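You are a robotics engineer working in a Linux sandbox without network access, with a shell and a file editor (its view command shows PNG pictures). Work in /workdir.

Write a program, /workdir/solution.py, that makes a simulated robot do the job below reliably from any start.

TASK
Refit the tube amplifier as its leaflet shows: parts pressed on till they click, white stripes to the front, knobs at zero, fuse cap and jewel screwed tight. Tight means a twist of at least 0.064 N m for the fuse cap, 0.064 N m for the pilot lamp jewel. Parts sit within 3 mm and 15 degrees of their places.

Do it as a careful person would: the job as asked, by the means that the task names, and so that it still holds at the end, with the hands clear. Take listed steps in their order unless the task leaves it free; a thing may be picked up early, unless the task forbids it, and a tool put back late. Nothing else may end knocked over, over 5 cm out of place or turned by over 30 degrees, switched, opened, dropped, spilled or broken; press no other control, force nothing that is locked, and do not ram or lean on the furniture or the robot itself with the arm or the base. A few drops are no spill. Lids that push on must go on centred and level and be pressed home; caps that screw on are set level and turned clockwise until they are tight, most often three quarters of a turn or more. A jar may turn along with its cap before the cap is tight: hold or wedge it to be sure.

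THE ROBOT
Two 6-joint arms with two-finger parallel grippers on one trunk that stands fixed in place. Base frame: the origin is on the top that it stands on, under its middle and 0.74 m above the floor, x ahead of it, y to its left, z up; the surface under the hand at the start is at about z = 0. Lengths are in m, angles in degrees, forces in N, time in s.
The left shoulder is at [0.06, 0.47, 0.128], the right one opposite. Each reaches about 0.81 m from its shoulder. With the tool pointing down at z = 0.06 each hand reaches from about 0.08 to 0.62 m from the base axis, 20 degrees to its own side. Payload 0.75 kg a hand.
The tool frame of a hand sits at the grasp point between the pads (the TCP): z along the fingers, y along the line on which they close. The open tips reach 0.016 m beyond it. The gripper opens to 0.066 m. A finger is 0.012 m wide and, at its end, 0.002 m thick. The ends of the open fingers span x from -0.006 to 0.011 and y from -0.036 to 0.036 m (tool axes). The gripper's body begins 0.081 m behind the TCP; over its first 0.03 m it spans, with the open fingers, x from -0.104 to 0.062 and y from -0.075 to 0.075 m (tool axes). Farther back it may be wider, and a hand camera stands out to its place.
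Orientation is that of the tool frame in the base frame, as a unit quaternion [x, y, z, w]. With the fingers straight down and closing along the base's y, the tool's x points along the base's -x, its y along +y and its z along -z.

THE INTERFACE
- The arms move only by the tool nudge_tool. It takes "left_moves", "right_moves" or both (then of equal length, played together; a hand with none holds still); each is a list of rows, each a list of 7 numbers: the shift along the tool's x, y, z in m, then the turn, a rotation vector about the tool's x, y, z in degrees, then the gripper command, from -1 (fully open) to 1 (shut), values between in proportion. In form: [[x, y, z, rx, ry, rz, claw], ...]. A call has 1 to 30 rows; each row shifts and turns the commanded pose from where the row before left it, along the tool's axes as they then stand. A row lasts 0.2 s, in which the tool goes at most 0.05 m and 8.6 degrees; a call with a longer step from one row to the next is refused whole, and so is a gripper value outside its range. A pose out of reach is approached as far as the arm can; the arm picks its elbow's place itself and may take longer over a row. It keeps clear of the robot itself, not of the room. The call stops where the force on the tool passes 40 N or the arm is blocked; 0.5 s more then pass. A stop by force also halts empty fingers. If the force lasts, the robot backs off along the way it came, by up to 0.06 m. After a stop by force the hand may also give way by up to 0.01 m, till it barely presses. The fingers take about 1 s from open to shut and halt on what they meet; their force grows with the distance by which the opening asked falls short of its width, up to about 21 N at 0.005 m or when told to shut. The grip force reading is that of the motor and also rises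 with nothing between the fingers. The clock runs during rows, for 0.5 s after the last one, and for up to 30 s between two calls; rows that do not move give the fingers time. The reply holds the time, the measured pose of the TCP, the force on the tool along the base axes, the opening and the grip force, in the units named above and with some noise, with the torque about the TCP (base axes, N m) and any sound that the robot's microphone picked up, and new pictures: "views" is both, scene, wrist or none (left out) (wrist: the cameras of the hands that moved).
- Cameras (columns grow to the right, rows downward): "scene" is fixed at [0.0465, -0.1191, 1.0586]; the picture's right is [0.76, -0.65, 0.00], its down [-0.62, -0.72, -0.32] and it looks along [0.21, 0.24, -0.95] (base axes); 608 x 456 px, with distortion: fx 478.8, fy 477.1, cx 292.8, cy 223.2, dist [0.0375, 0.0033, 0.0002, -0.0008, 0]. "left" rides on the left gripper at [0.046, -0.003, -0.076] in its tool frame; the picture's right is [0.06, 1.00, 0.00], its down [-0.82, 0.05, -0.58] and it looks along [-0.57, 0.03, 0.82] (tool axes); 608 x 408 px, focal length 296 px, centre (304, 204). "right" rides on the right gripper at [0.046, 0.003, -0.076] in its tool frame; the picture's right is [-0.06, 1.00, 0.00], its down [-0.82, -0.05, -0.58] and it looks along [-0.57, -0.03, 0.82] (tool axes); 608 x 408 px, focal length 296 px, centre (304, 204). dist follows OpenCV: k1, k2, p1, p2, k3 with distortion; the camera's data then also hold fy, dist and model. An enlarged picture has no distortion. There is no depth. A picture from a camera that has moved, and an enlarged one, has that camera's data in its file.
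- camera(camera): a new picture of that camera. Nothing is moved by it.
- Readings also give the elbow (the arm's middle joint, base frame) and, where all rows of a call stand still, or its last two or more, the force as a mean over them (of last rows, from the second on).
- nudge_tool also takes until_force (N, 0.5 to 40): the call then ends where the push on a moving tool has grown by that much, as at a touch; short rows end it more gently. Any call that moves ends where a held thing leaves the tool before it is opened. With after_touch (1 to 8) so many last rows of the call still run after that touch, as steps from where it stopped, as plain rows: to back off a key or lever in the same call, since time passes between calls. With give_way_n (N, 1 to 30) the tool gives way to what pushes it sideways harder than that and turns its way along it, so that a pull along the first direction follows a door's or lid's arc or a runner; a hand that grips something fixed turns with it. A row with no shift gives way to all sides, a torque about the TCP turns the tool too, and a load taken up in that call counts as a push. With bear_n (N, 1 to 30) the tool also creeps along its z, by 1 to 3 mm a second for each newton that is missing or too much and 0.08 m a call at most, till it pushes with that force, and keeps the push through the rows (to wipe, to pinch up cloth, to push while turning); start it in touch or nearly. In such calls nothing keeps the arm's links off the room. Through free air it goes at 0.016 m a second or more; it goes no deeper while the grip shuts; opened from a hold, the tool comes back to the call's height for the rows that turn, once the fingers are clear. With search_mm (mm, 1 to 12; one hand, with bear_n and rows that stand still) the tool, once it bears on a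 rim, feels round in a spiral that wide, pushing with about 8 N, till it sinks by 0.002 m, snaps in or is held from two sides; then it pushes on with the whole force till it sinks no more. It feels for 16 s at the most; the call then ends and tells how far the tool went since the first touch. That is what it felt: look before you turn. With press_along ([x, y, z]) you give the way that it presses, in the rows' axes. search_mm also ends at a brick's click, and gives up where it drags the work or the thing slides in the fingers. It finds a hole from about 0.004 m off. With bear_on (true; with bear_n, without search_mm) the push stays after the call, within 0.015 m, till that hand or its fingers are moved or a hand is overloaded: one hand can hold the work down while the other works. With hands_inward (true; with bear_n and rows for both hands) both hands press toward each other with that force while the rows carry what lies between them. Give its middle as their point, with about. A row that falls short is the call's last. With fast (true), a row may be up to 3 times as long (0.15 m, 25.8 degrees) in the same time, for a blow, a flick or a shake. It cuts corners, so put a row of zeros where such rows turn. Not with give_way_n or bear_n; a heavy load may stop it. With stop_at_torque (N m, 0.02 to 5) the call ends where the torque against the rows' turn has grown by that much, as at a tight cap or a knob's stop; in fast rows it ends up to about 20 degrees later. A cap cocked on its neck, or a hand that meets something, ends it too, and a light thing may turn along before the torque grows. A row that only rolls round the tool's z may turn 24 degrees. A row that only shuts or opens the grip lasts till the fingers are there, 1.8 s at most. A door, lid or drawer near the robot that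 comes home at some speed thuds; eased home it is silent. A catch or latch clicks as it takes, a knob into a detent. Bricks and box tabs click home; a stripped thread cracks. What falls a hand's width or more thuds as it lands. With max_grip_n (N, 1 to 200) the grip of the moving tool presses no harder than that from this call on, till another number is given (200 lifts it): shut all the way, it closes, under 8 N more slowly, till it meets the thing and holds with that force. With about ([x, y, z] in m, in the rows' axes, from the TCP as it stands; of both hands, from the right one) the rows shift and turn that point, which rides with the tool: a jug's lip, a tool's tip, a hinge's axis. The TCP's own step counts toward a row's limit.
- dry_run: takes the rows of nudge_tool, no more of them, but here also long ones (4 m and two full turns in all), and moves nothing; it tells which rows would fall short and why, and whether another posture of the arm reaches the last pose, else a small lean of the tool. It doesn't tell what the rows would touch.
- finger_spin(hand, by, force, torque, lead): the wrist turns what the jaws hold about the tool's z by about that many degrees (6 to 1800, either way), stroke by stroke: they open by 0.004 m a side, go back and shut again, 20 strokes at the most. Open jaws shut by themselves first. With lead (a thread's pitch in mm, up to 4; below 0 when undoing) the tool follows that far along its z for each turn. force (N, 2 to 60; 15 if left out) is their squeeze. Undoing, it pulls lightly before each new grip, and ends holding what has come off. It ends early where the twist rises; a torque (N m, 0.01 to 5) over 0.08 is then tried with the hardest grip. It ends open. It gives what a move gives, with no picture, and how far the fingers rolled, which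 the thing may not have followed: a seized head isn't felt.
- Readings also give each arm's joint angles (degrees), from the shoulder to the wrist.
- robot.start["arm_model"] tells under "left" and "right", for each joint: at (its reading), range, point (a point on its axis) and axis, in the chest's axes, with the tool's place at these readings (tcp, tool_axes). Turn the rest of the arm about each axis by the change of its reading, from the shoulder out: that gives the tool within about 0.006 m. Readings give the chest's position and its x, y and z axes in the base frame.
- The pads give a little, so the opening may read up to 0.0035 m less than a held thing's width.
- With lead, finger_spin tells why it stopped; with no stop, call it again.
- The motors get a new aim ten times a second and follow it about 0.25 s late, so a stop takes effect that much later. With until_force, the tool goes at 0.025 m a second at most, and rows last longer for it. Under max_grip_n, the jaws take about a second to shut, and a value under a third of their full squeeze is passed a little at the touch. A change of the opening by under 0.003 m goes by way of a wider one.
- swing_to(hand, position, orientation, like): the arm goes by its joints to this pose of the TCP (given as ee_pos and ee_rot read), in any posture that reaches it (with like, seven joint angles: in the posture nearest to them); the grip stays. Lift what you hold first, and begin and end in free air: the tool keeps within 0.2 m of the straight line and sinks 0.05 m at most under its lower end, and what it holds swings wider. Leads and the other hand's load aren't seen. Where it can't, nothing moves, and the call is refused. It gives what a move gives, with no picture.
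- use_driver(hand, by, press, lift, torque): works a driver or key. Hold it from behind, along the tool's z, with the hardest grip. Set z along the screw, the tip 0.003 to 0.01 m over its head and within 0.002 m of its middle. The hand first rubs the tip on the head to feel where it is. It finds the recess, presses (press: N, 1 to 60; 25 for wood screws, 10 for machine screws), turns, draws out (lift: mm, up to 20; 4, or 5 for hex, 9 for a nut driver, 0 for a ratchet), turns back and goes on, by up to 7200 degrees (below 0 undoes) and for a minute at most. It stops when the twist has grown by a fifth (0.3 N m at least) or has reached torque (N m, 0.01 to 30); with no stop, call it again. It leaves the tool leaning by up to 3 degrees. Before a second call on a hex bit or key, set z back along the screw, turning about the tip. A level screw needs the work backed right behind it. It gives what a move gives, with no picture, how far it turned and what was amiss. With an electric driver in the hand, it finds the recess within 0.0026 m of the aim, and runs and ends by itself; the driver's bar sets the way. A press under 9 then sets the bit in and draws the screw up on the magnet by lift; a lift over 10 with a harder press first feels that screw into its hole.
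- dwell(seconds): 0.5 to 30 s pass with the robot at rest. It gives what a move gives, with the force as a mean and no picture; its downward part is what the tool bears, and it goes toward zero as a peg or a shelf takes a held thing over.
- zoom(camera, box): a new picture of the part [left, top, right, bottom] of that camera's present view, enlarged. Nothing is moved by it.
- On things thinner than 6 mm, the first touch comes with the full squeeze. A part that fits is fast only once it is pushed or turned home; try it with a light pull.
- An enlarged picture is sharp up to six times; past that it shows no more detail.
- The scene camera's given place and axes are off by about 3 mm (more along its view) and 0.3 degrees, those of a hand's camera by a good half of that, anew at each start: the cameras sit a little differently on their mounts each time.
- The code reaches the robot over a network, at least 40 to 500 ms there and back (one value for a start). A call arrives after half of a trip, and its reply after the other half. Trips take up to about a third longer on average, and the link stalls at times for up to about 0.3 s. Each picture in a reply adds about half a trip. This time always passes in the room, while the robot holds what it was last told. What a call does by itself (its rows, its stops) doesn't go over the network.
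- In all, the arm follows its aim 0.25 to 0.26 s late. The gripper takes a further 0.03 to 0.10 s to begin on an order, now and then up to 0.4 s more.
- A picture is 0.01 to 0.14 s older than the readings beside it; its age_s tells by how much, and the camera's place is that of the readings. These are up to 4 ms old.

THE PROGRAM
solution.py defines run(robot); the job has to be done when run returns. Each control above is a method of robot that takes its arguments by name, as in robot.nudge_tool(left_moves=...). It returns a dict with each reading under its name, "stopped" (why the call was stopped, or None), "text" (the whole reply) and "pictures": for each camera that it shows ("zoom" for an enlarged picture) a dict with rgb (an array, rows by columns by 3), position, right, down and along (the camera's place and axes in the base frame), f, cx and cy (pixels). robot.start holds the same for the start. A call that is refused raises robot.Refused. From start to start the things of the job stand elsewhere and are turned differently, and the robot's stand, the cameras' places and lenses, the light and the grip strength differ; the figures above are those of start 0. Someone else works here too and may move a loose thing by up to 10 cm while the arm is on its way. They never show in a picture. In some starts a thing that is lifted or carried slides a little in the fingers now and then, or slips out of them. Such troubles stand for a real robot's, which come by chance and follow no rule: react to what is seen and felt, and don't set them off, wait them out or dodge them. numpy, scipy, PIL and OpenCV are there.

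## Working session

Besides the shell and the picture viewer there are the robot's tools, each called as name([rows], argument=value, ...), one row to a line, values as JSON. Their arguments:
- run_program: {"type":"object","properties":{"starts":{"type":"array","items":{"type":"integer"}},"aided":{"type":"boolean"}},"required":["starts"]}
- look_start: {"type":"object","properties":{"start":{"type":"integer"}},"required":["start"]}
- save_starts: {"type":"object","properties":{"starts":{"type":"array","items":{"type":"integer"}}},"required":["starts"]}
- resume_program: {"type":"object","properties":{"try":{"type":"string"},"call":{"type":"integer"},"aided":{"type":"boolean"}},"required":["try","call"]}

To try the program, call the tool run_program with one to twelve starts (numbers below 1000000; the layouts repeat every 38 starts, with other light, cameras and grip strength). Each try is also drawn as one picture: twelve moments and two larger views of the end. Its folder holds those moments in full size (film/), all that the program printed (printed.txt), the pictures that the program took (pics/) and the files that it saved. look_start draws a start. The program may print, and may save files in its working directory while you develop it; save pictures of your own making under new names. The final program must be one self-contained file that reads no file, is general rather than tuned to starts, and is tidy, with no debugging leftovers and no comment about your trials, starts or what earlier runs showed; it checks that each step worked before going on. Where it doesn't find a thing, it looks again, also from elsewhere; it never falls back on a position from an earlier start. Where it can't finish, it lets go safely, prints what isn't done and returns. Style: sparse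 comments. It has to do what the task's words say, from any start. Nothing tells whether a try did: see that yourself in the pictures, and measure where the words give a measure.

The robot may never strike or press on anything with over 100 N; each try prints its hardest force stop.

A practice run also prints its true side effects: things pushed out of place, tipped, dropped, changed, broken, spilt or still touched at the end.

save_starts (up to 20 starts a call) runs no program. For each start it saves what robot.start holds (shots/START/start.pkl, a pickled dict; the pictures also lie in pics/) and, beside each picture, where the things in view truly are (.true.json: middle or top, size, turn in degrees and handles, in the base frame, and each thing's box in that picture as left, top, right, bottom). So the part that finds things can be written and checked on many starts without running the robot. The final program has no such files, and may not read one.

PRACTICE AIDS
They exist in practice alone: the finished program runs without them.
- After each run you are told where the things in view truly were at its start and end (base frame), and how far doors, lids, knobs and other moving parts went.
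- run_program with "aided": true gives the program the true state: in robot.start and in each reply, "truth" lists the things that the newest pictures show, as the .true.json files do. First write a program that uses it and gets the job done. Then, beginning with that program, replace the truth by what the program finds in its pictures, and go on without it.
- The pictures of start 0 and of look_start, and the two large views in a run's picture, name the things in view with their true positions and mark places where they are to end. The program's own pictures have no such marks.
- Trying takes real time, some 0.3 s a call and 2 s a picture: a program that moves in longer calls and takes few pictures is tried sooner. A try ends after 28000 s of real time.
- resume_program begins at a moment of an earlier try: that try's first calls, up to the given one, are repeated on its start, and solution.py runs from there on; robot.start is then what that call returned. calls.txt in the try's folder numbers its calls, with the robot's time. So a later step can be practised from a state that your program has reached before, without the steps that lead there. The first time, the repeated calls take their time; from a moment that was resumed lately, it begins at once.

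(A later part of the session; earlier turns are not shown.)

```bash
cd /workdir; cat src/e_bench.py src/f_plan.py
```

```text
# ---------------------------------------------------------------- what stands where

Kind = namedtuple('Kind', 'hold depth width rim seat places spin')
PREAMPS = [(-2.05, 10.17), (-57, 10.15), (-112, 10.17)]
# Height of the hold and its depth beyond the TCP, width there, heights of the socket's rim and of the seated foot.
KINDS = dict(
    power=Kind(.072, .007, .0294, .0157, .0025, [(-52, -55.8), (-112, -55.8)], 180),
    rectifier=Kind(.054, .005, .038, .0157, .0025, [(7.95, -55.8)], 180),
    capacitor=Kind(.053, .007, .0348, .0157, .0025, [(115.77, 12.12), (57.9, 12.15)], 180),
    preamp=Kind(.036, .007, .0218, .0167, .0024, PREAMPS, None),
    shield=Kind(.045, .007, .0281, .0595, .002, PREAMPS, None),
    bulb=Kind(.020, .0105, .0124, .010, 0, [(82.85, 68.1)], None),
    fuse=Kind(.028, .0115, .0064, .020, .001, [(124.8, 68.1)], None),
    jewel=Kind(.012, .010, .0236, .028, .004, [(82.85, 68.1)], None),
    cap=Kind(.018, .008, .0235, .033, .0115, [(124.8, 68.1)], None),
    knob=Kind(.012, .008, .0206, .0147, .004, [(u + .2, 66.1) for u in DIALS], 135))
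SOCKETS = dict(power=(.018, .0157), rectifier=(.018, .0157), capacitor=(.018, .0157), preamp=(.013, .0167),
               bulb=(.0105, .010), fuse=(.011, .02), knob=(.004, .0147))
BLOCKS = [corners(on_deck(-148, -93, -56), on_deck(148, 93, 0)), corners(on_deck(58, -88, 0), on_deck(140, -26, 64))]
CIRCLE = np.c_[np.cos(np.arange(20) * np.pi / 10), np.sin(np.arange(20) * np.pi / 10), np.zeros(20)]
SLIDE = np.c_[np.zeros((3, 3)), np.eye(3)]
MARGINS, DREAD = np.array([0, .0015, .003, .0045, .006, .009, .0135, .021]), np.array([30, 15, 8, 4, 2, 1, .5, .2])


class Part:
    """Its pose has z along its axis from the foot; mark is the angle of its stripe or pointer in that frame."""

    def __init__(self, kind, P, score=1.):
        self.kind, self.pose, self.score, self.mark = kind, P, score, None
        self.shape, self.spec = SHAPES[kind], KINDS[kind]
        self.place, self.hole, self.grip, self.clear = None, None, None, 0.

    @property
    def lying(self):
        return self.pose[2, 2] < .7

    @property
    def middle(self):
        return apply(self.pose, UP * self.shape.height / 2)

    def hull(self, margin=0.):
        ring = CIRCLE * (self.shape.radius + margin)
        return np.r_[ring - UP * margin, ring + UP * (self.shape.height + margin)]


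class Relief:
    """Heights over the bench, grown by several margins."""

    def __init__(self, heights):
        self.layers = np.stack([cv2.dilate(heights, cv2.getStructuringElement(cv2.MORPH_ELLIPSE, (2 * round(m / CELL) + 1,) * 2))
                                + np.float32(m / 3) for m in MARGINS], -1)

    def under(self, points):
        j, i = np.rint(cell_of(points)).astype(int).T
        return self.layers[i.clip(0, PLAN[0] - 1), j.clip(0, PLAN[1] - 1)]

    def danger(self, points):
        depth = (self.under(points) - points[:, 2:]).max(0)
        return DREAD @ np.clip(depth / .002, 0, 1) + 1000 * max(depth[0], 0)


def raise_to(plan, points):
    np.maximum(plan, paint(np.zeros_like(plan), points, float(points[:, 2].max())), out=plan)


class Bench:
    """The rack, the parts and whatever else stands about."""

    def __init__(self):
        self.chassis, self.rack, self.parts, self.emptied = None, None, [], []
        self.clutter = np.zeros(PLAN, np.float32)

    def seat(self, kind, k):
        spec = KINDS[kind]
        return self.chassis @ pose(rz(rad(spec.spin or 0)), on_deck(*spec.places[k], 1000 * spec.seat))

    def blocks(self):
        return [apply(self.chassis, b) for b in BLOCKS]

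    def rack_block(self, margin=0.):
        return apply(self.rack, corners([-RACK[0] - margin, -RACK[1] - margin, 0], RACK + [margin, margin, 0]))

    def relief(self, *skipped):
        plan = self.clutter.copy()
        for block in self.blocks() + [self.rack_block(), CIRCLE * .045 + UP]:
            raise_to(plan, block)
        for kind, (radius, height) in SOCKETS.items():
            for u, v in KINDS[kind].places:
                raise_to(plan, apply(self.chassis, on_deck(u, v, 1000 * height) + radius * CIRCLE))
        for part in self.parts:
            if part not in skipped and part.grip is None:
                raise_to(plan, apply(part.pose, part.hull()))
        return Relief(plan)

    def loose(self, kind):
        return [p for p in self.parts if p.kind == kind and p.place is None]

    def missing(self, kind):
        return len(KINDS[kind].places) - sum(p.kind == kind for p in self.parts)

    def map_clutter(self, views):
        heights = np.arange(0, .125, .015)
        bare = bare_bench(views, heights)
        plan = np.where(bare.any(0), heights[bare.argmax(0)], .125).astype(np.float32)
        plan = cv2.dilate(plan * cv2.morphologyEx(np.uint8(plan > 0), cv2.MORPH_OPEN, np.ones((4, 4))), np.ones((7, 7)))
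        paint(plan, apply(self.chassis, corners(on_deck(-170, -120), on_deck(170, 115))), 0)
        paint(plan, self.rack_block(.02), 0)
        boards = self.boards(views, bare[0])
        self.clutter = np.where(cv2.dilate(boards, np.ones((19, 21))) > 0, boards, plan)
        return bare[0]

    @staticmethod
    def boards(views, bare):
        """Heights of the leaflets, which lean back from a pale edge that has no bench behind it."""
        x, y, heights = CELLS[..., 0], CELLS[0, :, 1], np.zeros(PLAN, np.float32)
        paper = cv2.morphologyEx(np.uint8(colour_map(views, 'paper', .003) > .5), cv2.MORPH_OPEN, np.ones((3, 5))) > 0
        edge = np.where(paper & ~bare & (x > .49) & (x < .66), x, 1).min(0)
        runs, count = label(median_filter(bare[(x[:, 0] > .59) & (x[:, 0] < .62)].mean(0), 21) < .5)
        for k in range(1, count + 1):
            run = runs == k
            if (edge[run] < 1).sum() < 25:
                continue
            slopes = np.linspace(-.12, .12, 49)[:, None]
            feet = edge[run] - slopes * y[run]
            votes = (np.abs(feet[:, ::4, None] - feet[:, None]) < .002).sum(-1) * (edge[run][::4] < 1)
            i, j = np.unravel_index(votes.argmax(), votes.shape)
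            depth, along = x - slopes[i] * y - feet[i, 4 * j], y + slopes[i] * x
            foot = along[(np.abs(depth - .012) < .003) & ~bare & binary_dilation(run, iterations=14)]
            heights = np.maximum(heights, np.clip(2.9 * (depth + .003), 0, .3) * (along > foot.min() - .002) * (along < foot.max() + .002))
        return heights.astype(np.float32)

    def verify(self, views, kind, P, axes):
        """The part as the best views show it near this pose."""
        shown = best_views(views, apply(P, UP * SHAPES[kind].height * .7), 5)
        fits = sorted((fit([v], SHAPES[kind], P, axes, 'bench', finest=.0006) for v in shown), key=lambda f: -f[1])[:3]
        if not fits:
            return Part(kind, P, 0.)
        return Part(kind, shifted(P, np.mean([gap(Q, P) for Q, _ in fits], 0)), np.mean([s for _, s in fits]))

    def find_standing(self, views, kind, count, bare):
        free = np.ones(PLAN, np.float32)
        paint(free, self.blocks()[0], 0)
        for part in self.parts:
            paint(free, apply(part.pose, part.hull(.002)), 0)
        if kind != 'capacitor':
            free *= paint(np.clip(1.6 * mean_within(bare, .03, .02), 0, 1), self.rack_block(), 0)
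        if kind in RINGS:
            free *= ring_map(views, *RINGS[kind])
        if kind in PATCHES:
            free *= patch_map(views, *PATCHES[kind]).clip(0)
        found = []
        for strength, spot in peaks(free, count + 2):
            racked = (np.abs(apply(inv(self.rack), [*spot, 0])) < RACK).all()
            part = self.verify(views, kind, pose(p=[*spot, .006 * racked]), .003 * SLIDE[:2])
            part.hole = tuple(spot) if racked else None
            part.score += .3 * strength - .15
            found.append(part)
        return sorted(found, key=lambda p: -p.score)[:count]

    def take_stock(self, views):
        for view in views:
            view.blocks = self.blocks()
        self.rack, _ = find_rack(views)
        bare = self.map_clutter(views)
        self.parts = [p for p in self.parts if p.place is not None]
        for kind, holes in RACK_HOLES.items():
            for hole in holes:
                if hole not in self.emptied:
                    self.parts.append(Part(kind, self.rack @ pose(p=hole)))
                    self.parts[-1].hole = hole
        for kind in ('capacitor', 'shield', 'knob', 'jewel', 'cap', 'bulb'):
            if self.missing(kind):
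                self.parts += [p for p in self.find_standing(views, kind, self.missing(kind), bare) if p.score > .35]
        count, labels, stats, middles = cv2.connectedComponentsWithStats(np.uint8(self.clutter > 0))
        for k in range(1, count):
            if stats[k, 4] < 900 and min(norm(cell_of(p.middle) - middles[k]) for p in self.parts) < .042 / CELL:
                self.clutter[labels == k] = 0
        for part in self.parts:
            paint(self.clutter, apply(part.pose, part.hull(.008)), 0)
            if part.kind in MARKS and part.place is None:
                part.mark, part.clear = find_mark(best_views(views, part.middle, 14), part.kind, part.pose)


# ---------------------------------------------------------------- choosing how to hold a part

PITCHES, SPINS = rad([0, 8, -8, 16, -16, 24, -24, 32, -32, 40, -40, 48, -48, 56, 64]), rad(np.arange(0, 360, 10))
SCREWED = ('jewel', 'cap')
# The cost of standing a part on the bench on the way, and of fitting it with the hand leaning by 10 degrees.
DETOUR = dict(power=25, rectifier=25, capacitor=12, preamp=20, fuse=20, bulb=14, shield=4, jewel=4, cap=4, knob=3)
LEANING = dict(jewel=1e3, cap=1e3, knob=2, shield=1.5)
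PRINTED = np.array([on_deck(u, v) for _, u, v, _ in WORDS] + [on_deck(u + d, 66 + e) for u in DIALS for d, e in ((-12, 6), (12, 6), (0, -13))])
Move = namedtuple('Move', 'cost part arm spin pitch goal place')


def hold(spec, spin, pitch):
    """The tool's pose in the frame of a held part."""
    return pose(downward(spin, pitch), UP * spec.hold) @ pose(p=[-.002, 0, -spec.depth])


def strain(q):
    return (max(0, rad(36) - q[2]) / rad(12)) ** 2 + (q[3] / rad(45)) ** 2 + (max(0, abs(q[5]) - rad(150)) / rad(10)) ** 2 \
        + (max(0, q[4] - rad(115)) / rad(5)) ** 2


def hold_costs(arm, relief, spec, P, opening, rise, chassis=None):
    """The cost of each pitch and spin of the hand on a part at this pose."""
    table, points = np.full((len(PITCHES), len(SPINS)), np.inf), hand_points(round(opening, 3))
    if norm(P[:2, 3] - shoulder(arm.sign)[:2]) > .76:
        return table
    for i, pitch in enumerate(PITCHES):
        for j, spin in enumerate(SPINS):
            T = P @ hold(spec, spin, pitch)
            q = arm.joints(T) if abs(T[2, 1]) < .08 or P[2, 2] > .7 else None
            if q is None or arm.joints(moved(T, UP * rise)) is None:
                continue
            table[i, j] = strain(q) + relief.danger(apply(T, points))
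            if chassis is not None:
                seen = apply(inv(moved(T, UP * (rise + .015)) @ arm.mount) @ chassis, PRINTED)
                u, v = (seen[:, :2] / np.maximum(seen[:, 2:], 1e-3)).T
                table[i, j] += .5 * max(0, 5 - ((np.abs(u) < .95) & (v < -.2) & (v > -.65)).sum())
    return table


def plan(bench, arms, parts, k):
    """The cheapest way to bring one of these parts to its place k, or first to a spot on the bench."""
    kind, spec, shape = parts[0].kind, parts[0].spec, parts[0].shape
    seat, opening, free = bench.seat(kind, k), spec.width + .012, spec.spin is None
    inside = [p for p in bench.parts if p.place == k and KINDS[p.kind].places == spec.places]
    around = bench.relief(*inside)
    lean = LEANING.get(kind, .8) * (PITCHES[:, None] / rad(10)) ** 2
    fitting = [hold_costs(arm, around, spec, seat, spec.width + .008, spec.rim - spec.seat + .014, bench.chassis) + lean for arm in arms]

    def join(a, b, free):
        """The cheapest hold for both tables: cost, pitch and the spin in each."""
        if free:
            i = (a.min(1) + b.min(1)).argmin()
            return a[i].min() + b[i].min(), PITCHES[i], SPINS[a[i].argmin()], SPINS[b[i].argmin()]
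        i, j = np.unravel_index((a + b).argmin(), a.shape)
        return (a + b)[i, j], PITCHES[i], SPINS[j], SPINS[j]

    moves, stops, slant = [], None, .1 * (PITCHES[:, None] / rad(10)) ** 2
    for part in parts:
        relief, mark = bench.relief(part), part.mark or 0.
        rise = .02 + (RACK[2] - part.pose[2, 3] if part.hole else 0) + max(shape.height - spec.hold, 0)
        steps = round(mark / SPINS[1])
        rest = mark - steps * SPINS[1]
        taking = [hold_costs(arm, relief, spec, part.pose @ pose(rz(0 if part.lying else rest)), opening, rise) + slant for arm in arms]
        rest *= not part.lying
        for arm, a, b in zip(arms, taking, fitting):
            cost, pitch, spin, other = join(a, np.roll(b, steps * (not free), 1), free)
            moves.append(Move(cost, part, arm, spin + rest, pitch, seat @ pose(rz(other - spin - rest if free else -mark)), k))
        if min(m.cost for m in moves) < DETOUR[kind] + 1:
            continue
        if stops is None:
            stops = []
            for P in spare_spots(bench):
                tables = [hold_costs(arm, around, spec, P, opening, .03 + shape.height - spec.hold) + slant for arm in arms]
                stops.append((P, tables, [min((np.roll(a, -j, 1) + b).min() for a, b in zip(tables, fitting)) for j in range(len(SPINS))]))
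        for P, tables, onward in stops:
            for arm, a, b in zip(arms, taking, tables):
                for j, later in enumerate(onward):
                    cost, pitch, spin, _ = join(a, np.roll(b, steps - j, 1), False)
                    moves.append(Move(cost + later + DETOUR[kind], part, arm, spin + rest, pitch, P @ pose(rz(SPINS[j] - mark)), None))
    return min(moves, key=lambda m: m.cost)


def spare_spots(bench):
    """Clear spots on the bench: one for both arms and one near each."""
    layers = bench.relief().layers
    room = np.minimum(cv2.distanceTransform(np.uint8(layers[..., 0] < .002), cv2.DIST_L2, 5) * CELL, .065)
    spots = []
    for middle in ([.16, 0], [.18, .15], [.18, -.15]):
        _, _, _, (j, i) = cv2.minMaxLoc(room - .15 * norm(CELLS - middle, axis=-1))
        spots.append(pose(p=[*CELLS[i, j], 0]))
    return spots
```

```bash
cd /workdir; cat src/g_job.py src/z_dev.py; cat tools/mk.sh tools/sum.py tools/kv.py
```

```text
# ---------------------------------------------------------------- the job

# Parts that go over another one: the height at which they meet their own socket.
NECKS = dict(shield=.0167, jewel=.010, cap=.019)
# Offsets (mm) and turns (degrees) to try in a socket.
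TRIES = [(0, 0, 0), (0, 0, 0), (1.2, 0, 7), (-.6, 1, -7), (-.6, -1, 0), (-1.2, 0, 14), (.6, -1, -14), (.6, 1, 0)]


class Astray(Trouble):
    """A part is not where it was thought to be."""


class Job:
    def __init__(self, robot):
        self.cell, self.bench = Cell(robot), Bench()
        self.arm, self.load = None, None

    def survey(self):
        self.park()
        views = self.cell.survey(self.cell.learn() if self.cell.chassis is None else ())
        self.bench.chassis = self.cell.chassis
        self.bench.take_stock(views)
        dev_survey(self, views)  #dev

    def park(self):
        if self.arm is not None:
            self.travel(self.arm.tool(PARKED))
            self.arm = None

    def travel(self, T, above=0.):
        """Go up, across at the lowest clear height, and down to so far above this pose."""
        arm, here, relief = self.arm, self.arm.tool(), self.bench.relief()
        points, T = hand_points(round(arm.width, 3)), moved(T, UP * above)
        if self.load is not None:
            points = np.r_[points, apply(self.load.grip, self.load.hull())]
        routes = []
        for z in np.arange(min(here[2, 3], T[2, 3]), .38, .02):
            up, down = (arm.column(P, max(z, P[2, 3])) for P in (here, T))
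            if up is None or down is None:
                continue
            for fold in (0, .25, .5):
                via = (up[-1] + down[-1]) / 2 + fold * np.array([0, -1, 1, 0, 0, 0])
                n = int(np.abs((up[-1] - down[-1]) * [3, 3, 2, 1, 1, .6]).max() / .2 + 5 * fold) + 2
                across = np.r_[np.linspace(up[-1], via, n), np.linspace(via, down[-1], n)]
                risk = max(relief.danger(apply(arm.tool(q), points) - .012 * UP) for q in across)
                routes.append((risk + z + .1 * fold, up[1:] + up[-1:] * 2 + [via] + down[-1:] * 2 + down[::-1]))
                if risk == 0:
                    break
            if min(cost for cost, _ in routes) < z + .02:
                break
        if not routes:
            raise Trouble('out of reach')
        cost, path = min(routes, key=lambda r: r[0])
        log('travel %.2f' % cost) if cost > .5 else 0  #dev
        arm.follow(path, rest=2)

    def closeup(self, part, P):
        return self.arm.zoom(apply(P, part.hull(.004)), .3)

    def examine(self, part, H):
        """Look at a part from just over it, with the hand at H in its frame, and correct what is known of it."""
        arm, kind = self.arm, part.kind
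        tips = apply(part.pose @ H, finger(0, 1))[:, 2].min()
        above = apply(part.pose, part.hull())[:, 2].max() + .018 - tips
        shape, ground, lowest = (RACKED.get(kind, part.shape), 'rack', RACK[2] - part.pose[2, 3] - .001) if part.hole else (part.shape, 'bench', 0)
        self.travel(part.pose @ H, above)
        for _ in range(3):
            view = self.closeup(part, part.pose)
            P, score = fit([view], shape, part.pose, SLIDE * [[.004], [.004], [.002]], ground, lowest)
            log('examine', kind, (P - part.pose)[:3, 3] * 1000, 'score %.2f' % score)  #dev
            keep('ex_' + kind, view, P=P, P0=part.pose, kind=kind)  #dev
            if score < .3:
                break
            shift, part.pose = norm((P - part.pose)[:2, 3]), P
            if shift < .005:
                if kind in MARKS:
                    mark, clear = find_mark([view], kind, P)
                    log('mark', kind, '%.0f (%.2f) was (%.2f)' % (deg(wrap(mark - part.mark)), clear, part.clear))  #dev
                    if kind in ('knob', 'capacitor') and clear > .15:
                        part.mark = mark
                return
            self.travel(P @ H, above)
        raise Astray(f'the {kind} is not where it was seen')

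    def take(self, move):
        """Pick up the part of this move; tells whether the move still holds."""
        part, spec = move.part, move.part.spec
        if self.arm is not move.arm:
            self.park()
        arm = self.arm = move.arm
        H, before, mark = hold(spec, move.spin, move.pitch), part.pose, part.mark or 0
        arm.grip(spec.width + .012)
        self.examine(part, H)
        if norm((part.pose - before)[:2, 3]) > .008 or abs(wrap((part.mark or 0) - mark)) > rad(15):
            return False
        T = part.pose @ H
        arm.line(T, .008)
        arm.align(T, np.zeros(3), .001)
        arm.grip(0)
        log('grip', part.kind, 'w %.1f' % (arm.width * 1000), gap(arm.tool(), T) * MM)  #dev
        if not spec.width - .005 < arm.width < spec.width + .002:
            arm.grip(spec.width + .012)
            raise Astray(f'the {part.kind} was missed')
        G = inv(arm.tool()) @ part.pose
        part.grip, self.load = moved(G, [0, -apply(G, UP * spec.hold)[1], 0]), part
        if part.hole:
            self.bench.emptied.append(part.hole)
        arm.line(moved(arm.tool(), UP * (.02 if part.hole else .008)), .005, 0)
        part.hole = None
        return True

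    def held_view(self):
        view = self.closeup(self.load, self.arm.tool() @ self.load.grip)
        view.T = self.arm.eye()
        return view

    def refit(self, views):
        """Correct the held part's pose in the hand."""
        part = self.load
        if self.arm.width < part.spec.width - .005:
            raise Astray(f'the {part.kind} has slipped out')
        axes = list(SLIDE * [[.002], [.0007], [.003]])
        if part.kind not in SCREWED:
            axes.append(.05 * np.r_[0, 1, 0, np.cross([0, 1, 0], part.grip[:3, 3] - UP * part.spec.depth)])
        G, score = fit(views, part.shape, part.grip, axes)
        log('refit', gap(G, part.grip) * MM, 'score %.2f' % score)  #dev
        for v in views: keep('held_' + part.kind, v, P=G, P0=part.grip, kind=part.kind)  #dev
        part.grip = G
        if part.kind in MARKS:
            mark, clear = find_mark(views, part.kind, G)
            log('mark in hand %.0f (%.2f)' % (deg(wrap(mark - part.mark)), clear))  #dev

    def release(self, P, place=None):
        arm, part = self.arm, self.load
        arm.relax()
        arm.grip(part.spec.width + .009, max_grip_n=200)
        part.pose, part.place, part.grip, self.load = P, place, None, None

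    def set_down(self, P):
        arm, part = self.arm, self.load
        self.travel(P @ inv(part.grip), .025)
        self.refit([self.held_view()])
        arm.line(moved(P @ inv(part.grip), UP * .006), .005)
        short = arm.lower(part.grip[:3, 3], P[2, 3] - .004)
        log('set down short %.1f' % (short * 1000))  #dev
        self.release(pose(P[:3, :3], [*apply(arm.tool(), part.grip[:3, 3])[:2], P[2, 3]]))

    def present(self, seat):
        """Hold the part just over its socket; gives its seated pose as this hand sees it."""
        arm, part = self.arm, self.load
        views, offset = [], np.eye(4)
        for above in part.spec.rim - part.spec.seat + np.array([.04, .012]):
            T = moved(offset @ seat @ inv(part.grip), UP * above)
            if views or norm((arm.tool() - T)[:2, 3]) < .008:
                arm.follow(arm.column(T, T[2, 3])[:1], .012, 2)
            else:
                self.travel(T)
            seen = self.cell.offset(arm)
            log('pnp', None if seen is None else (apply(seen, seat[:3, 3]) - seat[:3, 3]) * 1000)  #dev
            offset = offset if seen is None else seen
            views.append(self.held_view())
        self.refit(views)
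        return offset @ seat

    def hover(self, S, height, within=.0004):
        """Bring the held part's foot to this height over the deck, in line with its seated pose."""
        part = self.load
        T = moved(S @ inv(part.grip), UP * (height - part.spec.seat))
        self.arm.line(T)
        self.arm.align(T, part.grip[:3, 3], within)
        log('hover', gap(self.arm.tool() @ part.grip, moved(S, -UP * part.spec.seat)) * MM)  #dev

    def press(self, tip, height, forces=(5, 10, 15, 20)):
        """Press down, harder and harder, till it clicks."""
        for force in (0, *forces):
            if 'snap' in self.arm.heard:
                break
            short = self.arm.lower(tip, height - .001 if not force else 1, force)
            log('press %d' % force, '%.1f' % ((apply(self.arm.tool(), tip)[2] - height) * 1000), self.arm.heard)  #dev
        return 'snap' in self.arm.heard

    def plug(self, seat, k):
        arm, part, spec = self.arm, self.load, self.load.spec
        for n, (x, y, spin) in enumerate(TRIES):
            S = self.present(seat) if n in (0, 1, 5) else S
            arm.heard, foot, deck = '', part.grip[:3, 3], S[2, 3] - spec.seat
            self.hover(S @ pose(rz(rad(spin) * (part.kind in MARKS)), [x / 1000, y / 1000, 0]), spec.rim + .003)
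            short = arm.lower(foot, apply(arm.tool(), foot)[2] - .01)
            log('plunge %d short %.1f' % (n, short * 1000), arm.heard)  #dev
            if short < .003 or 'snap' in arm.heard:
                if self.press(foot, S[2, 3], () if part.kind == 'fuse' else (5, 10, 15, 20)) or \
                        part.kind == 'fuse' and apply(arm.tool(), foot)[2] < S[2, 3] + .004:
                    return self.release(seat, k)
            arm.relax()
            arm.line(moved(arm.tool(), UP * (deck + spec.rim + .008 - apply(arm.tool(), foot)[2])), .004)
        raise Trouble(f'the {part.kind} does not go in')

    def slide_over(self, seat):
        """Lower the held part over the one in its socket, to just short of its own."""
        spec, neck = self.load.spec, NECKS[self.load.kind]
        S = self.present(seat)
        self.arm.heard = ''
        for height in np.linspace(spec.rim + .003, neck + .003, round((spec.rim - neck) / .011) + 1):
            self.hover(S, height, .0007 if height > neck + .004 else .0004)
        return S

    def sleeve(self, seat, k):
        arm, part = self.arm, self.load
        S = self.slide_over(seat)
        H = part.grip
        self.release(seat, k)
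        tip = np.array([.0025 + .006 * np.clip(-20 * arm.tool()[2, 0], -1, 1), 0, .016])
        R = (S @ inv(H))[:3, :3]
        top = S[:3, 3] + UP * part.shape.height
        T = pose(R, top + .02 * UP - R @ tip)
        arm.line(moved(arm.tool(), UP * (T[2, 3] - arm.tool()[2, 3])), .008)
        arm.grip(.018)
        arm.align(T, tip, .001)
        short = arm.lower(tip, top[2] + .007)
        log('shield short %.1f' % (short * 1000), arm.heard)  #dev
        if short > .004 or not self.press(tip, top[2], (5, 10, 15)) or 'pop' in arm.heard:
            log('SHIELD FAILED')  #dev
        arm.relax()

    def screw(self, seat, k):
        arm, part, spec = self.arm, self.load, self.load.spec
        S = self.slide_over(seat)
        foot, neck = part.grip[:3, 3], S[2, 3] - spec.seat + NECKS[part.kind]
        short = arm.lower(foot, neck - .009)
        log('neck depth %.1f' % ((neck - apply(arm.tool(), foot)[2]) * 1000))  #dev
        relief = self.bench.relief(*[p for p in self.bench.parts if p.place == k and p.spec.places == spec.places])
        opening, start = spec.width + .009, arm.tool()
        ahead, back = (self.free_roll(relief, start, opening, way) for way in (1, -1))
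        log('roll range', deg(ahead), deg(back))  #dev
        arm.grip(0, max_grip_n=10)
        turned, stroke = 0, ahead
        while turned < rad(1500):
            before = arm.q[5]
            whole = arm.roll(stroke, stop_at_torque=.08)
            turned += abs(arm.q[5] - before)
            log('stroke %.0f' % deg(turned), whole, gap(arm.tool() @ part.grip, moved(S, -UP * spec.seat))[3:] * 1000, 'w %.1f' % (arm.width * 1000), arm.reply[arm.side + '_torque'][2], arm.heard)  #dev
            if not whole:
                arm.relax()
            arm.grip(opening)
            T = moved(start, -UP * min(turned / 6.28 * .00125, .004)) @ pose(rz(-back))
            arm.roll(rotvec(arm.tool()[:3, :3].T @ T[:3, :3])[2], 20)
            if norm((arm.tool() - T)[:3, 3]) > .002:
                arm.align(T, foot, .001)
            stroke = ahead + back
            arm.grip(0, max_grip_n=10 if whole else 200)
            if not whole:
                before = arm.q[5]
                whole = arm.roll(min(stroke, rad(30)), 1.5, stop_at_torque=.1)
                log('tighten %.1f' % deg(abs(arm.q[5] - before)), whole, arm.reply[arm.side + '_torque'][2], arm.heard)  #dev
                break
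        self.release(seat, k)

    def free_roll(self, relief, T, opening, way):
        """How far the open hand can roll this way."""
        points, angle = hand_points(round(opening, 3)), 0
        limit = max(relief.danger(apply(T, points)), 2) + 2
        while angle < rad(50):
            P = T @ pose(rz(way * (angle + rad(5))))
            if self.arm.joints(P) is None or relief.danger(apply(P, points)) > limit:
                break
            angle += rad(5)
        return angle

    def fit_part(self, kind, k):
        for _ in range(8):
            try:
                if not self.bench.loose(kind):
                    raise Astray(f'no {kind} is seen')
                move = plan(self.bench, self.cell.arms, self.bench.loose(kind), k)
                log('=====', kind, k, move.arm.side, 'cost %.1f pitch %.0f' % (move.cost, deg(move.pitch)), move.part.pose[:3, 3], 'stage' if move.place is None else '', 't %.0f' % move.arm.reply['t'])  #dev
                if move.cost > 60:
                    return False
                mark = move.part.mark or 0
                if not self.take(move):
                    continue
                goal = move.goal @ pose(rz(mark - (move.part.mark or 0)))
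                if move.place is None:
                    self.set_down(goal)
                else:
                    (self.screw if kind in SCREWED else self.sleeve if kind == 'shield' else self.plug)(goal, k)
                    dev_check(self, move.part)  #dev
                    return True
            except Trouble as trouble:
                log('TROUBLE', trouble)  #dev
                self.recover(trouble)
                if _ > 1: return False  #dev
        return False

    def recover(self, trouble):
        arm, part = self.arm, self.load
        if arm is not None:
            arm.relax()
        if part is not None and arm.width > part.spec.width - .005:
            self.set_down(part.pose)
        elif part is not None:
            self.load = None
        self.survey()


def run(robot):
    job = Job(robot)
    job.survey()
    for kind, spec in KINDS.items():
        for k in range(len(spec.places)):
            try:  #dev
                if not job.fit_part(kind, k):
                    print('not done:', kind, k)
            except Exception:  #dev
                import traceback; log(traceback.format_exc()); print('crash', kind, k); return  #dev
    job.park()


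import pickle, sys, os, time
np.set_printoptions(precision=2, suppress=True, linewidth=200)
MM = np.array([57.3, 57.3, 57.3, 1e3, 1e3, 1e3])
LOGF, COUNT, CALLS = None, 0, 0
def log(*a):
    global LOGF
    if LOGF is None: LOGF = open('dev.txt', 'w')
    print(*a, file=LOGF, flush=True)
def keep(name, view, **k):
    global COUNT
    COUNT += 1; name = 'k%03d_%s' % (COUNT, name)
    pickle.dump(dict(rgb=cv2.imencode('.jpg', view.rgb[..., ::-1], [cv2.IMWRITE_JPEG_QUALITY, 96])[1], K=view.K, T=view.T, q=view.q, open=np.packbits(view.open), **k), open(name + '.pkl', 'wb'))
def note(a):
    r = a.reply
    extra = [l for l in r['text'].split('\n') if not l.startswith(('t:', 'left_', 'right_', 'chest', 'left j', 'right j', 'heard: snap', 'stops so far')) and l.strip()]
    if extra or r['stopped']: log('  !! t%.0f' % r['t'], r['stopped'] or '', ' '.join(extra)[:200])
def dev_survey(job, views):
    global COUNT
    COUNT += 1; b = job.bench; c = job.cell
    out = [dict(rgb=cv2.imencode('.jpg', v.rgb[..., ::-1], [cv2.IMWRITE_JPEG_QUALITY, 97])[1], K=v.K, T=v.T, q=v.q, open=np.packbits(v.open), wood=v.wood) for v in views]
    pickle.dump(dict(chassis=b.chassis, views=out, errors=[a.errors for a in c.arms], mounts=[a.mount for a in c.arms], emptied=b.emptied,
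                     parts=[p.__dict__ | dict(shape=None, spec=None) for p in b.parts]), open('k%03d_survey.pkl' % COUNT, 'wb'))
    log('SURVEY k%03d' % COUNT, len(views), 'views; missing', [k for k in KINDS if b.missing(k)], 'scores', np.array([p.score for p in b.parts if p.score != 1 and p.place is None]))
def dev_check(job, part):
    a = job.arm; a.follow(a.column(a.tool(), max(a.tool()[2, 3], apply(part.pose, part.hull())[:, 2].max() + .04)), .02, 2)
    v = job.closeup(part, part.pose); P, s = fit([v], part.shape, part.pose, SLIDE * [[.002], [.002], [.003]])
    txt = ''
    if part.kind in MARKS:
        m, cl = find_mark([v], part.kind, P); txt = 'mark %.0f (%.2f)' % (deg(wrap(m - part.mark)), cl)
    log('check', part.kind, (P - part.pose)[:3, 3] * 1000, 'score %.2f' % s, txt, a.heard); keep('done_' + part.kind, v, P=P, P0=part.pose, kind=part.kind)
#!/bin/sh
cd /workdir; cat src/[a-z]*.py > tools/amp.py; cat tools/amp.py $1 > solution.py; python -c "import ast;ast.parse(open('solution.py').read())"
import sys,re
for f in sys.argv[1:]:
    print('#',f);cur=''
    for l in open(f+'/dev.txt'):
        w=l.split()
        if not w: continue
        if l.startswith('====='):
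            print(cur);cur='%s%s %s c%s p%s%s:'%(w[1],w[2],w[3][0],w[5],w[7],' stage' if 'stage' in l else '')
        elif w[0]=='examine': cur+=' ex'+w[-1][1:]
        elif w[0]=='refit':
            v=[float(x) for x in re.findall(r'-?\d+\.\d*',l)];cur+=' [%.0f° %.1f %.1f %s]'%(v[1],v[3],v[5],w[-1][1:])
        elif w[0]=='plunge': cur+=' '+w[3]
        elif w[0]=='press': cur=re.sub(r' P[^ ]*$','',cur)+' P%s:%s%s'%(w[1],w[2],'!' if 'snap' in l else '')
        elif w[0]=='pnp' and 'None' in l: cur+=' nopnp'
        elif w[0]=='SURVEY': cur+=' SURVEY'+l[l.index('missing')+7:l.index('scores')]
        elif w[0] in('TROUBLE','SHIELD','travel','tighten','neck','roll','shield') or w[0]=='!!' and 'torque' not in l: cur+=' <'+l.strip()[:60]+'>'
    print(cur)
import sys,glob; sys.path.insert(0,'/workdir/tools')
from amp import *
def unpack(x):
    K=x['K'];v=View(dict(rgb=cv2.imdecode(x['rgb'],1)[...,::-1],f=K[0,0],cx=K[0,2]+.5,cy=K[1,2]+.5),x['T'],x['q'])
    v.open=np.unpackbits(x['open'])[:v.open.size].reshape(v.open.shape);v.wood=x.get('wood');return v
def kload(f):
    d=pickle.load(open(f,'rb'));return unpack(d),d
def over(v,shape,Ps,cols=((0,255,0),(255,0,255)),gain=None):
    im=v.rgb.astype(np.float32);im=np.uint8(np.clip(im*(gain or 230/np.percentile(im,99)),0,255))[...,::-1].copy()
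    for P,c in zip(Ps,cols):
        o=Outline(v,shape,P,.0005,None,0)
        for u,w in zip(o.U,o.weight):
            if w>0: cv2.circle(im,(int(round(u[0])),int(round(u[1]))),1,c,-1)
    return im
def sheet(ims,cols,out,sc=1.,crop=None):
    if crop: ims=[i[crop[1]:crop[3],crop[0]:crop[2]] for i in ims]
    ims=[cv2.resize(i,None,fx=sc,fy=sc,interpolation=cv2.INTER_AREA) for i in ims];h=max(i.shape[0] for i in ims);w=max(i.shape[1] for i in ims)
    S=np.zeros((-(-len(ims)//cols)*h,cols*w,3),np.uint8)
    for k,i in enumerate(ims): S[k//cols*h:k//cols*h+i.shape[0],k%cols*w:k%cols*w+i.shape[1]]=i
    cv2.imwrite(out,S)
def label_(im,t,x=110): return cv2.putText(im,t,(x,20),0,.6,(0,255,255),2)
if __name__=='__main__':
    ims=[]
    for f in sys.argv[3:]:
        v,d=kload(f);ims.append(label_(over(v,SHAPES[d['kind']],[d['P']]) if 'kind' in d else v.rgb[...,::-1].copy(),f.split('start')[1][:-4]))
    sheet(ims,int(sys.argv[1]),'tmp/a.png',float(sys.argv[2]),crop=(100,0,508,408))
```

```bash
cd /workdir; cat src/b_spot.py; ls runs; ls start0/pics
```

```text
# ---------------------------------------------------------------- searching the bench

CELL, PLAN = .0015, (500, 760)
TO_BENCH = np.array([[0, -CELL, .75], [-CELL, 0, .64], [0, 0, 1]])
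CELLS = np.stack(np.meshgrid(.75 - CELL * np.arange(PLAN[0]), .64 - CELL * np.arange(PLAN[1]), indexing='ij'), -1).astype(np.float32)
# Seen from above: height (mm) of a part's rings, their radii and how the colour inside differs from that outside.
RINGS = dict(knob=(19, [(10.3, (.25, .42, .55))]), cap=(27, [(11.7, (-1.1, -.85, -.45))]),
             shield=(63.3, [(14, (-.5, 0, .7)), (5, (-1, -1, -1))]), capacitor=(77, [(17, (-.5, 0, .7)), (6, (-1, -1, -1))]))
# Height (mm), radius and colour of the parts that show as a patch.
PATCHES = dict(bulb=(7, 4.5, 'brass'), jewel=(22, 8, 'red'), cap=(20, 9, 'black'))
# Ranges of brightness, warmth and greenness against the bench's.
HUES = np.array([[1 / 3, 1 / 3, 1 / 3], [1, 0, -1], [-.6, 1, -.4]])
COLOURS = dict(bench=[(-.9, .5), (-.13, .17), (-.03, .03)], rack=[(-1., .1), (-.15, .25), (-.12, -.033)],
               brass=[(-1.5, .6), (-.1, 2), (.035, .3)], red=[(-2, .5), (.1, 3), (-2, -.2)],
               black=[(-4, -.6), (-.8, 0), (-.1, .1)], paper=[(-.45, 1), (-.7, -.2), (-.07, .05)])


def cell_of(points):
    return (np.array([.64, .75]) - np.asarray(points)[..., 1::-1]) / CELL


def paint(plan, points, value):
    """Fill the hull of these points."""
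    return cv2.fillConvexPoly(plan, cv2.convexHull(np.int32(np.round(cell_of(points) * 8))), value, shift=3)


def from_above(view, image, height, scale=1, nearest=False):
    """The picture as it falls on a level plane."""
    H = view.K @ inv(view.T)[:3] @ np.array([[1, 0, 0], [0, 1, 0], [0, 0, height], [0, 0, 1]]) @ TO_BENCH
    return cv2.warpPerspective(image, np.diag([1 / scale, 1 / scale, 1]) @ H, PLAN[::-1],
                               flags=cv2.WARP_INVERSE_MAP | (cv2.INTER_NEAREST if nearest else cv2.INTER_LINEAR))


def sharpness(view, height):
    """How well a view shows each cell of a level plane, from 0 to 1."""
    eye = view.T[:3, 3].astype(np.float32)
    square = ((CELLS - eye[:2]) ** 2).sum(-1) + (eye[2] - height) ** 2
    pixel = square / (eye[2] - height) / view.K[0, 0]
    ahead = (CELLS - eye[:2]) @ view.T[:2, 2] + (height - eye[2]) * view.T[2, 2] > 0
    shown = cv2.erode(from_above(view, view.open, height, 4, True), np.ones((9, 9)))
    for block in view.blocks:
        if block[:, 2].max() > height:
            rays = np.c_[block[:, :2], np.maximum(block[:, 2], height)] - eye
            paint(shown, eye + rays * (height - eye[2]) / rays[:, 2:], 0)
    return (shown * ahead / (1 + (pixel / .0014) ** 2)).astype(np.float32)


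def ring_kernel(radius):
    n = int(radius / CELL) + 3
    y, x = np.mgrid[-n:n + 1, -n:n + 1].astype(np.float32)
    r = np.hypot(x, y) + 1e-6
    w = np.exp(-.5 * ((r - radius / CELL) / .7) ** 2)
    return -x / r * w / w.sum(), -y / r * w / w.sum()


def ring_map(views, height, rings):
    total, weights = np.zeros(PLAN, np.float32), np.full(PLAN, .4, np.float32)
    for view in views:
        weight, response = sharpness(view, height / 1000), 0
        for radius, colour in rings:
            flat = from_above(view, cv2.transform(view.layer(0), unit(np.array([colour], float))), height / 1000)
            gx, gy = cv2.Sobel(flat, -1, 1, 0), cv2.Sobel(flat, -1, 0, 1)
            size = cv2.magnitude(gx, gy) + .3
            kx, ky = ring_kernel(radius / 1000)
            response = response + (cv2.filter2D(gx / size, -1, kx) + cv2.filter2D(gy / size, -1, ky)) / len(rings)
        total += weight * cv2.dilate(np.maximum(response, 0), np.ones((3, 3))) ** 2
        weights += weight
    return np.sqrt(cv2.GaussianBlur(total / weights, (0, 0), .8).clip(0))


def peaks(score, count, apart=.015):
    score, found = score.copy(), []
    for _ in range(count):
        _, best, _, (j, i) = cv2.minMaxLoc(score)
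        found.append((best, CELLS[i, j].astype(float)))
        cv2.circle(score, (j, i), int(apart / CELL), -1, -1)
    return found


def bench_hue(views):
    hues = np.concatenate([cv2.transform(v.layer(0)[::8, ::8], HUES).reshape(-1, 3) for v in views])
    return np.median(hues[(hues[:, 1] > .28) & (hues[:, 1] < .7) & (np.abs(hues[:, 2] - .015) < .04)], axis=0)


def coloured(view, name):
    low, high = np.array(COLOURS[name]).T + view.wood
    return cv2.inRange(cv2.transform(view.layer(0), HUES), low, high)


def colour_map(views, name, height):
    """The share of the views that show this colour in each cell of a level plane."""
    total, weights = np.zeros(PLAN, np.float32), np.full(PLAN, .1, np.float32)
    for view in views:
        weight = sharpness(view, height)
        total += weight * from_above(view, coloured(view, name), height) / 255
        weights += weight
    return total / weights


def bare_bench(views, heights):
    """For each height, the cells through which some view shows the bench."""
    bare = np.zeros((len(heights), *PLAN), bool)
    for view in views:
        wood = cv2.morphologyEx(coloured(view, 'bench'), cv2.MORPH_CLOSE, np.ones((2, 2)))
        wood = cv2.erode(cv2.morphologyEx(wood, cv2.MORPH_OPEN, np.ones((9, 9))), np.ones((3, 3)))
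        for k, height in enumerate(heights):
            bare[k] |= (from_above(view, wood, height) > 200) & (sharpness(view, height) > .1)
    return bare


def mean_within(image, outer, inner=0):
    n = int(outer / CELL) + 1
    r = np.hypot(*np.mgrid[-n:n + 1, -n:n + 1]) * CELL
    kernel = ((r <= outer) & (r >= inner)).astype(np.float32)
    return cv2.filter2D(image.astype(np.float32), -1, kernel / kernel.sum())


def patch_map(views, height, radius, colour):
    share, radius = colour_map(views, colour, height / 1000), radius / 1000
    return mean_within(share, radius) - 2 * mean_within(share, 2 * radius + .012, 2 * radius + .004)


RACK = np.array([.108, .08, .02])
RACK_HOLES = dict(power=[(.081, .0533, .006), (.027, -.0533, .006)], rectifier=[(.081, -.0533, .006)],
                  preamp=[(.027, 0, .013), (-.027, .0533, .013), (-.027, -.0533, .013)], fuse=[(-.081, -.0533, .004)])


def find_rack(views):
    """The rack's pose and the share of it that was seen."""
    share, best = colour_map(views, 'rack', RACK[2]), (-1, None)
    offsets = np.stack(np.mgrid[-100:101, -100:101], -1) * -CELL
    for step, count in ((4, 12), (.5, 5)):
        middle = 0 if best[1] is None else np.arctan2(best[1][1, 0], best[1][0, 0])
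        for yaw in middle + rad(step) * np.arange(-count, count + 1):
            outside = (np.abs(offsets @ rz(yaw)[:2, :2]) - RACK[:2]).max(-1)
            kernel = np.clip(-outside / CELL, -1, 1) * (np.abs(outside) < .014)
            _, score, _, (j, i) = cv2.minMaxLoc(cv2.filter2D(share, -1, (kernel / kernel.clip(0).sum()).astype(np.float32)))
            if score > best[0]:
                best = score, pose(rz(yaw), [*CELLS[i, j], 0])
    return best[::-1]


def best_views(views, point, count):
    def clear(view):
        way = view.T[:3, 3] - point
        for block in view.blocks:
            X = point + way * np.linspace(.01, .5, 40)[:, None]
            hull = cv2.convexHull(np.float32(block[:, :2]))
            if any(cv2.pointPolygonTest(hull, x[:2], False) > 0 for x in X[X[:, 2] < block[:, 2].max()]):
                return False
        return view.shows(view.project(point + .012 * np.r_[np.eye(3), -np.eye(3)])).all()

    return sorted(filter(clear, views), key=lambda v: norm(v.T[:3, 3] - point) ** 2 / v.T[2, 3] / v.K[0, 0])[:count]
002_start1
004_start0
005_start0
006_start0
006_start15
007_start0
008_start15
009_start15
010_start15
011_start15
012_start15
013_start0
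013_start15
014_start15
015_start15
016_start15
017_start15
018_start129
018_start167
018_start205
018_start53
018_start91
019_start91
020_start91
021_start91
022_start91
023_start91
024_start91
025_start1
025_start13
025_start16
025_start23
026_start38
026_start39
026_start40
026_start41
026_start42
026_start43
026_start44
026_start45
026_start46
026_start47
026_start48
026_start49
027_start76
027_start78
027_start79
027_start80
028_start76
000_left.json
000_left.png
000_right.json
000_right.png
000_scene.json
000_scene.png
```

View /workdir/start0/pics/000_scene.png

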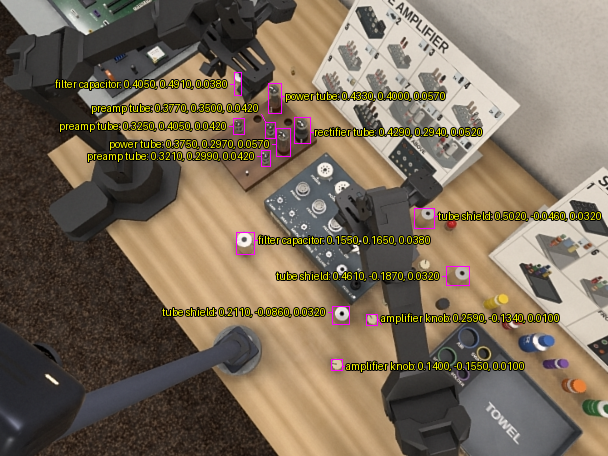

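```bash
cd /workdir; ls runs/027_start78 | grep -v '^k' ; ls runs/027_start78/film | head -20; python tools/sum.py runs/027_start78; cat runs/027_start78/printed.txt | tail -30 | cut -c1-400
```

```text
calls.txt
dev.txt
film
film.png
pics
printed.txt
solution.py
00_0s.png
01_90s.png
02_145s.png
03_313s.png
04_605s.png
05_836s.png
06_1162s.png
07_1433s.png
08_1980s.png
09_2699s.png
10_2993s.png
11_3480s.png
# runs/027_start78
 SURVEY [] 
power0 l c0.0 p0: ex.42 [-2° -2.0 -1.5 .21] 7.1 [-0° -0.4 -0.0 .22] 8.5 7.9 1.9 P10:-0.5!
power1 l c0.9 p0: ex.46 [-0° 0.2 -0.8 .20] -0.7 P5:-0.6!
rectifier0 l c0.8 p8: ex.43 [-1° -2.2 1.0 .18] 6.0 [-0° -0.2 -0.2 .19] 0.8 P10:-0.8!
capacitor0 r c0.2 p0: ex.38 [-1° -0.0 -1.2 .45] -0.1 P5:-0.0!
capacitor1 l c1.8 p8: ex.47 [-2° -1.0 -1.1 .41] 0.1 P15:0.3!
preamp0 l c1.3 p8: ex.51 [0° 0.9 -1.6 .44] 1.4 P20:7.2 [-1° -1.7 -1.2 .30] 1.0 P20:-1.3!
preamp1 l c0.7 p0: ex.50 [3° -1.6 -3.7 .18] 5.1 [2° 0.7 0.9 .18] 3.8 0.5 P0:2.2!
preamp2 l c0.7 p0: ex.51 [0° 0.4 -0.9 .40] -0.7 P0:0.3!
shield0 l c1.9 p8: ex.62 [1° 0.2 0.9 .44] <shield short -0.1> P5:-1.5!
shield1 r c5.8 p0 stage: ex.65 [1° -1.2 1.7 .23]
shield1 l c1.7 p0: ex.30 <TROUBLE the shield is not where it was seen> SURVEY [] 
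shield1 l c1.7 p0: ex.36 [1° 1.4 -0.8 .27] <shield short 1.5> P5:-1.7!
shield2 r c5.7 p0 stage: ex.67 [2° 0.2 0.4 .29]
shield2 l c1.7 p0: ex.39 [1° 1.1 -0.2 .35] <shield short -0.0> P5:-1.8!
bulb0 l c1.1 p8: ex.46 [0° 0.1 -0.1 .43] 3.4 [0° 0.1 -0.1 .41] 1.3 P10:-0.1!
fuse0 l c4.1 p-16: ex.72 [-6° -4.7 -0.6 .53] 3.5 [-1° -0.7 0.3 .48] 6.1 3.9 4.1 8.5 [-0° -0.3 0.3 .58] 4.2 3.9 3.6 <TROUBLE the fuse does not go in> [-0° -0.3 0.3 .50] SURVEY ['fuse']  <TROUBLE no fuse is seen> SURVEY ['fuse']  <TROUBLE no fuse is seen> SURVEY ['fuse'] 
jewel0 r c3.9 p0: ex.49 [0° 2.2 -4.0 .44] <neck depth -0.8> <roll range 14.999999999999998 5.0> <tighten 1.8 False -0.13>
cap0 r c8.1 p8 stage: ex.60 [0° -1.2 0.6 .49]
cap0 r c3.7 p0: ex.53 [0° -1.7 -1.1 .16] <neck depth 4.2> <roll range 50.0 5.0> <tighten 8.2 False 0.04>
knob0 l c3.1 p8: ex.41 [4° 0.8 -0.1 .29] 5.5 [3° 1.1 -1.4 .35] 6.2 6.3 4.4 6.7 [2° 0.4 -0.5 .42] 6.2 5.9 5.6 <TROUBLE the knob does not go in> [-0° -0.1 0.5 .23] SURVEY ['fuse'] 
knob0 r c4.7 p0 stage: ex.49 [-1° -1.9 1.2 .24]
knob0 l c1.0 p0: ex.50 [-2° 0.9 -1.7 .25] 6.0 [-2° 0.2 -1.3 .26] 9.4 0.5 P0:0.9!
knob1 r c5.7 p0 stage: ex.47 [-3° -1.3 -0.1 .23]
knob1 l c2.0 p0: ex.49 [-2° 1.1 -2.1 .26] 6.5 [-2° 0.1 -0.7 .27] 7.5 1.1 P15:0.4!
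knob2 r c2.0 p0: ex.48 [-5° 0.1 -2.5 .32] <TROUBLE out of reach> [-2° 0.2 -0.9 .25] SURVEY ['fuse'] 
knob2 r c2.0 p0: ex.52 [-6° -0.3 -2.4 .21] <TROUBLE out of reach> [-4° 0.1 -1.7 .21] SURVEY ['fuse'] 
knob2 r c2.0 p0: ex.51 [-2° -0.6 -1.5 .31] 6.0 <TROUBLE out of reach> <!! t3243  heard: pop> [-2° -2.5 2.3 .25] SURVEY ['fuse'] 
knob3 r c1.0 p0: ex.50 [1° -0.3 -0.6 .36] 7.1 [-0° -0.0 0.1 .36] 1.4 P5:-1.7!
knob4 r c7.1 p16: ex.49 [1° 0.6 -0.6 .37] -1.0 P5:-1.0!
not done: fuse 0
not done: knob 2
```

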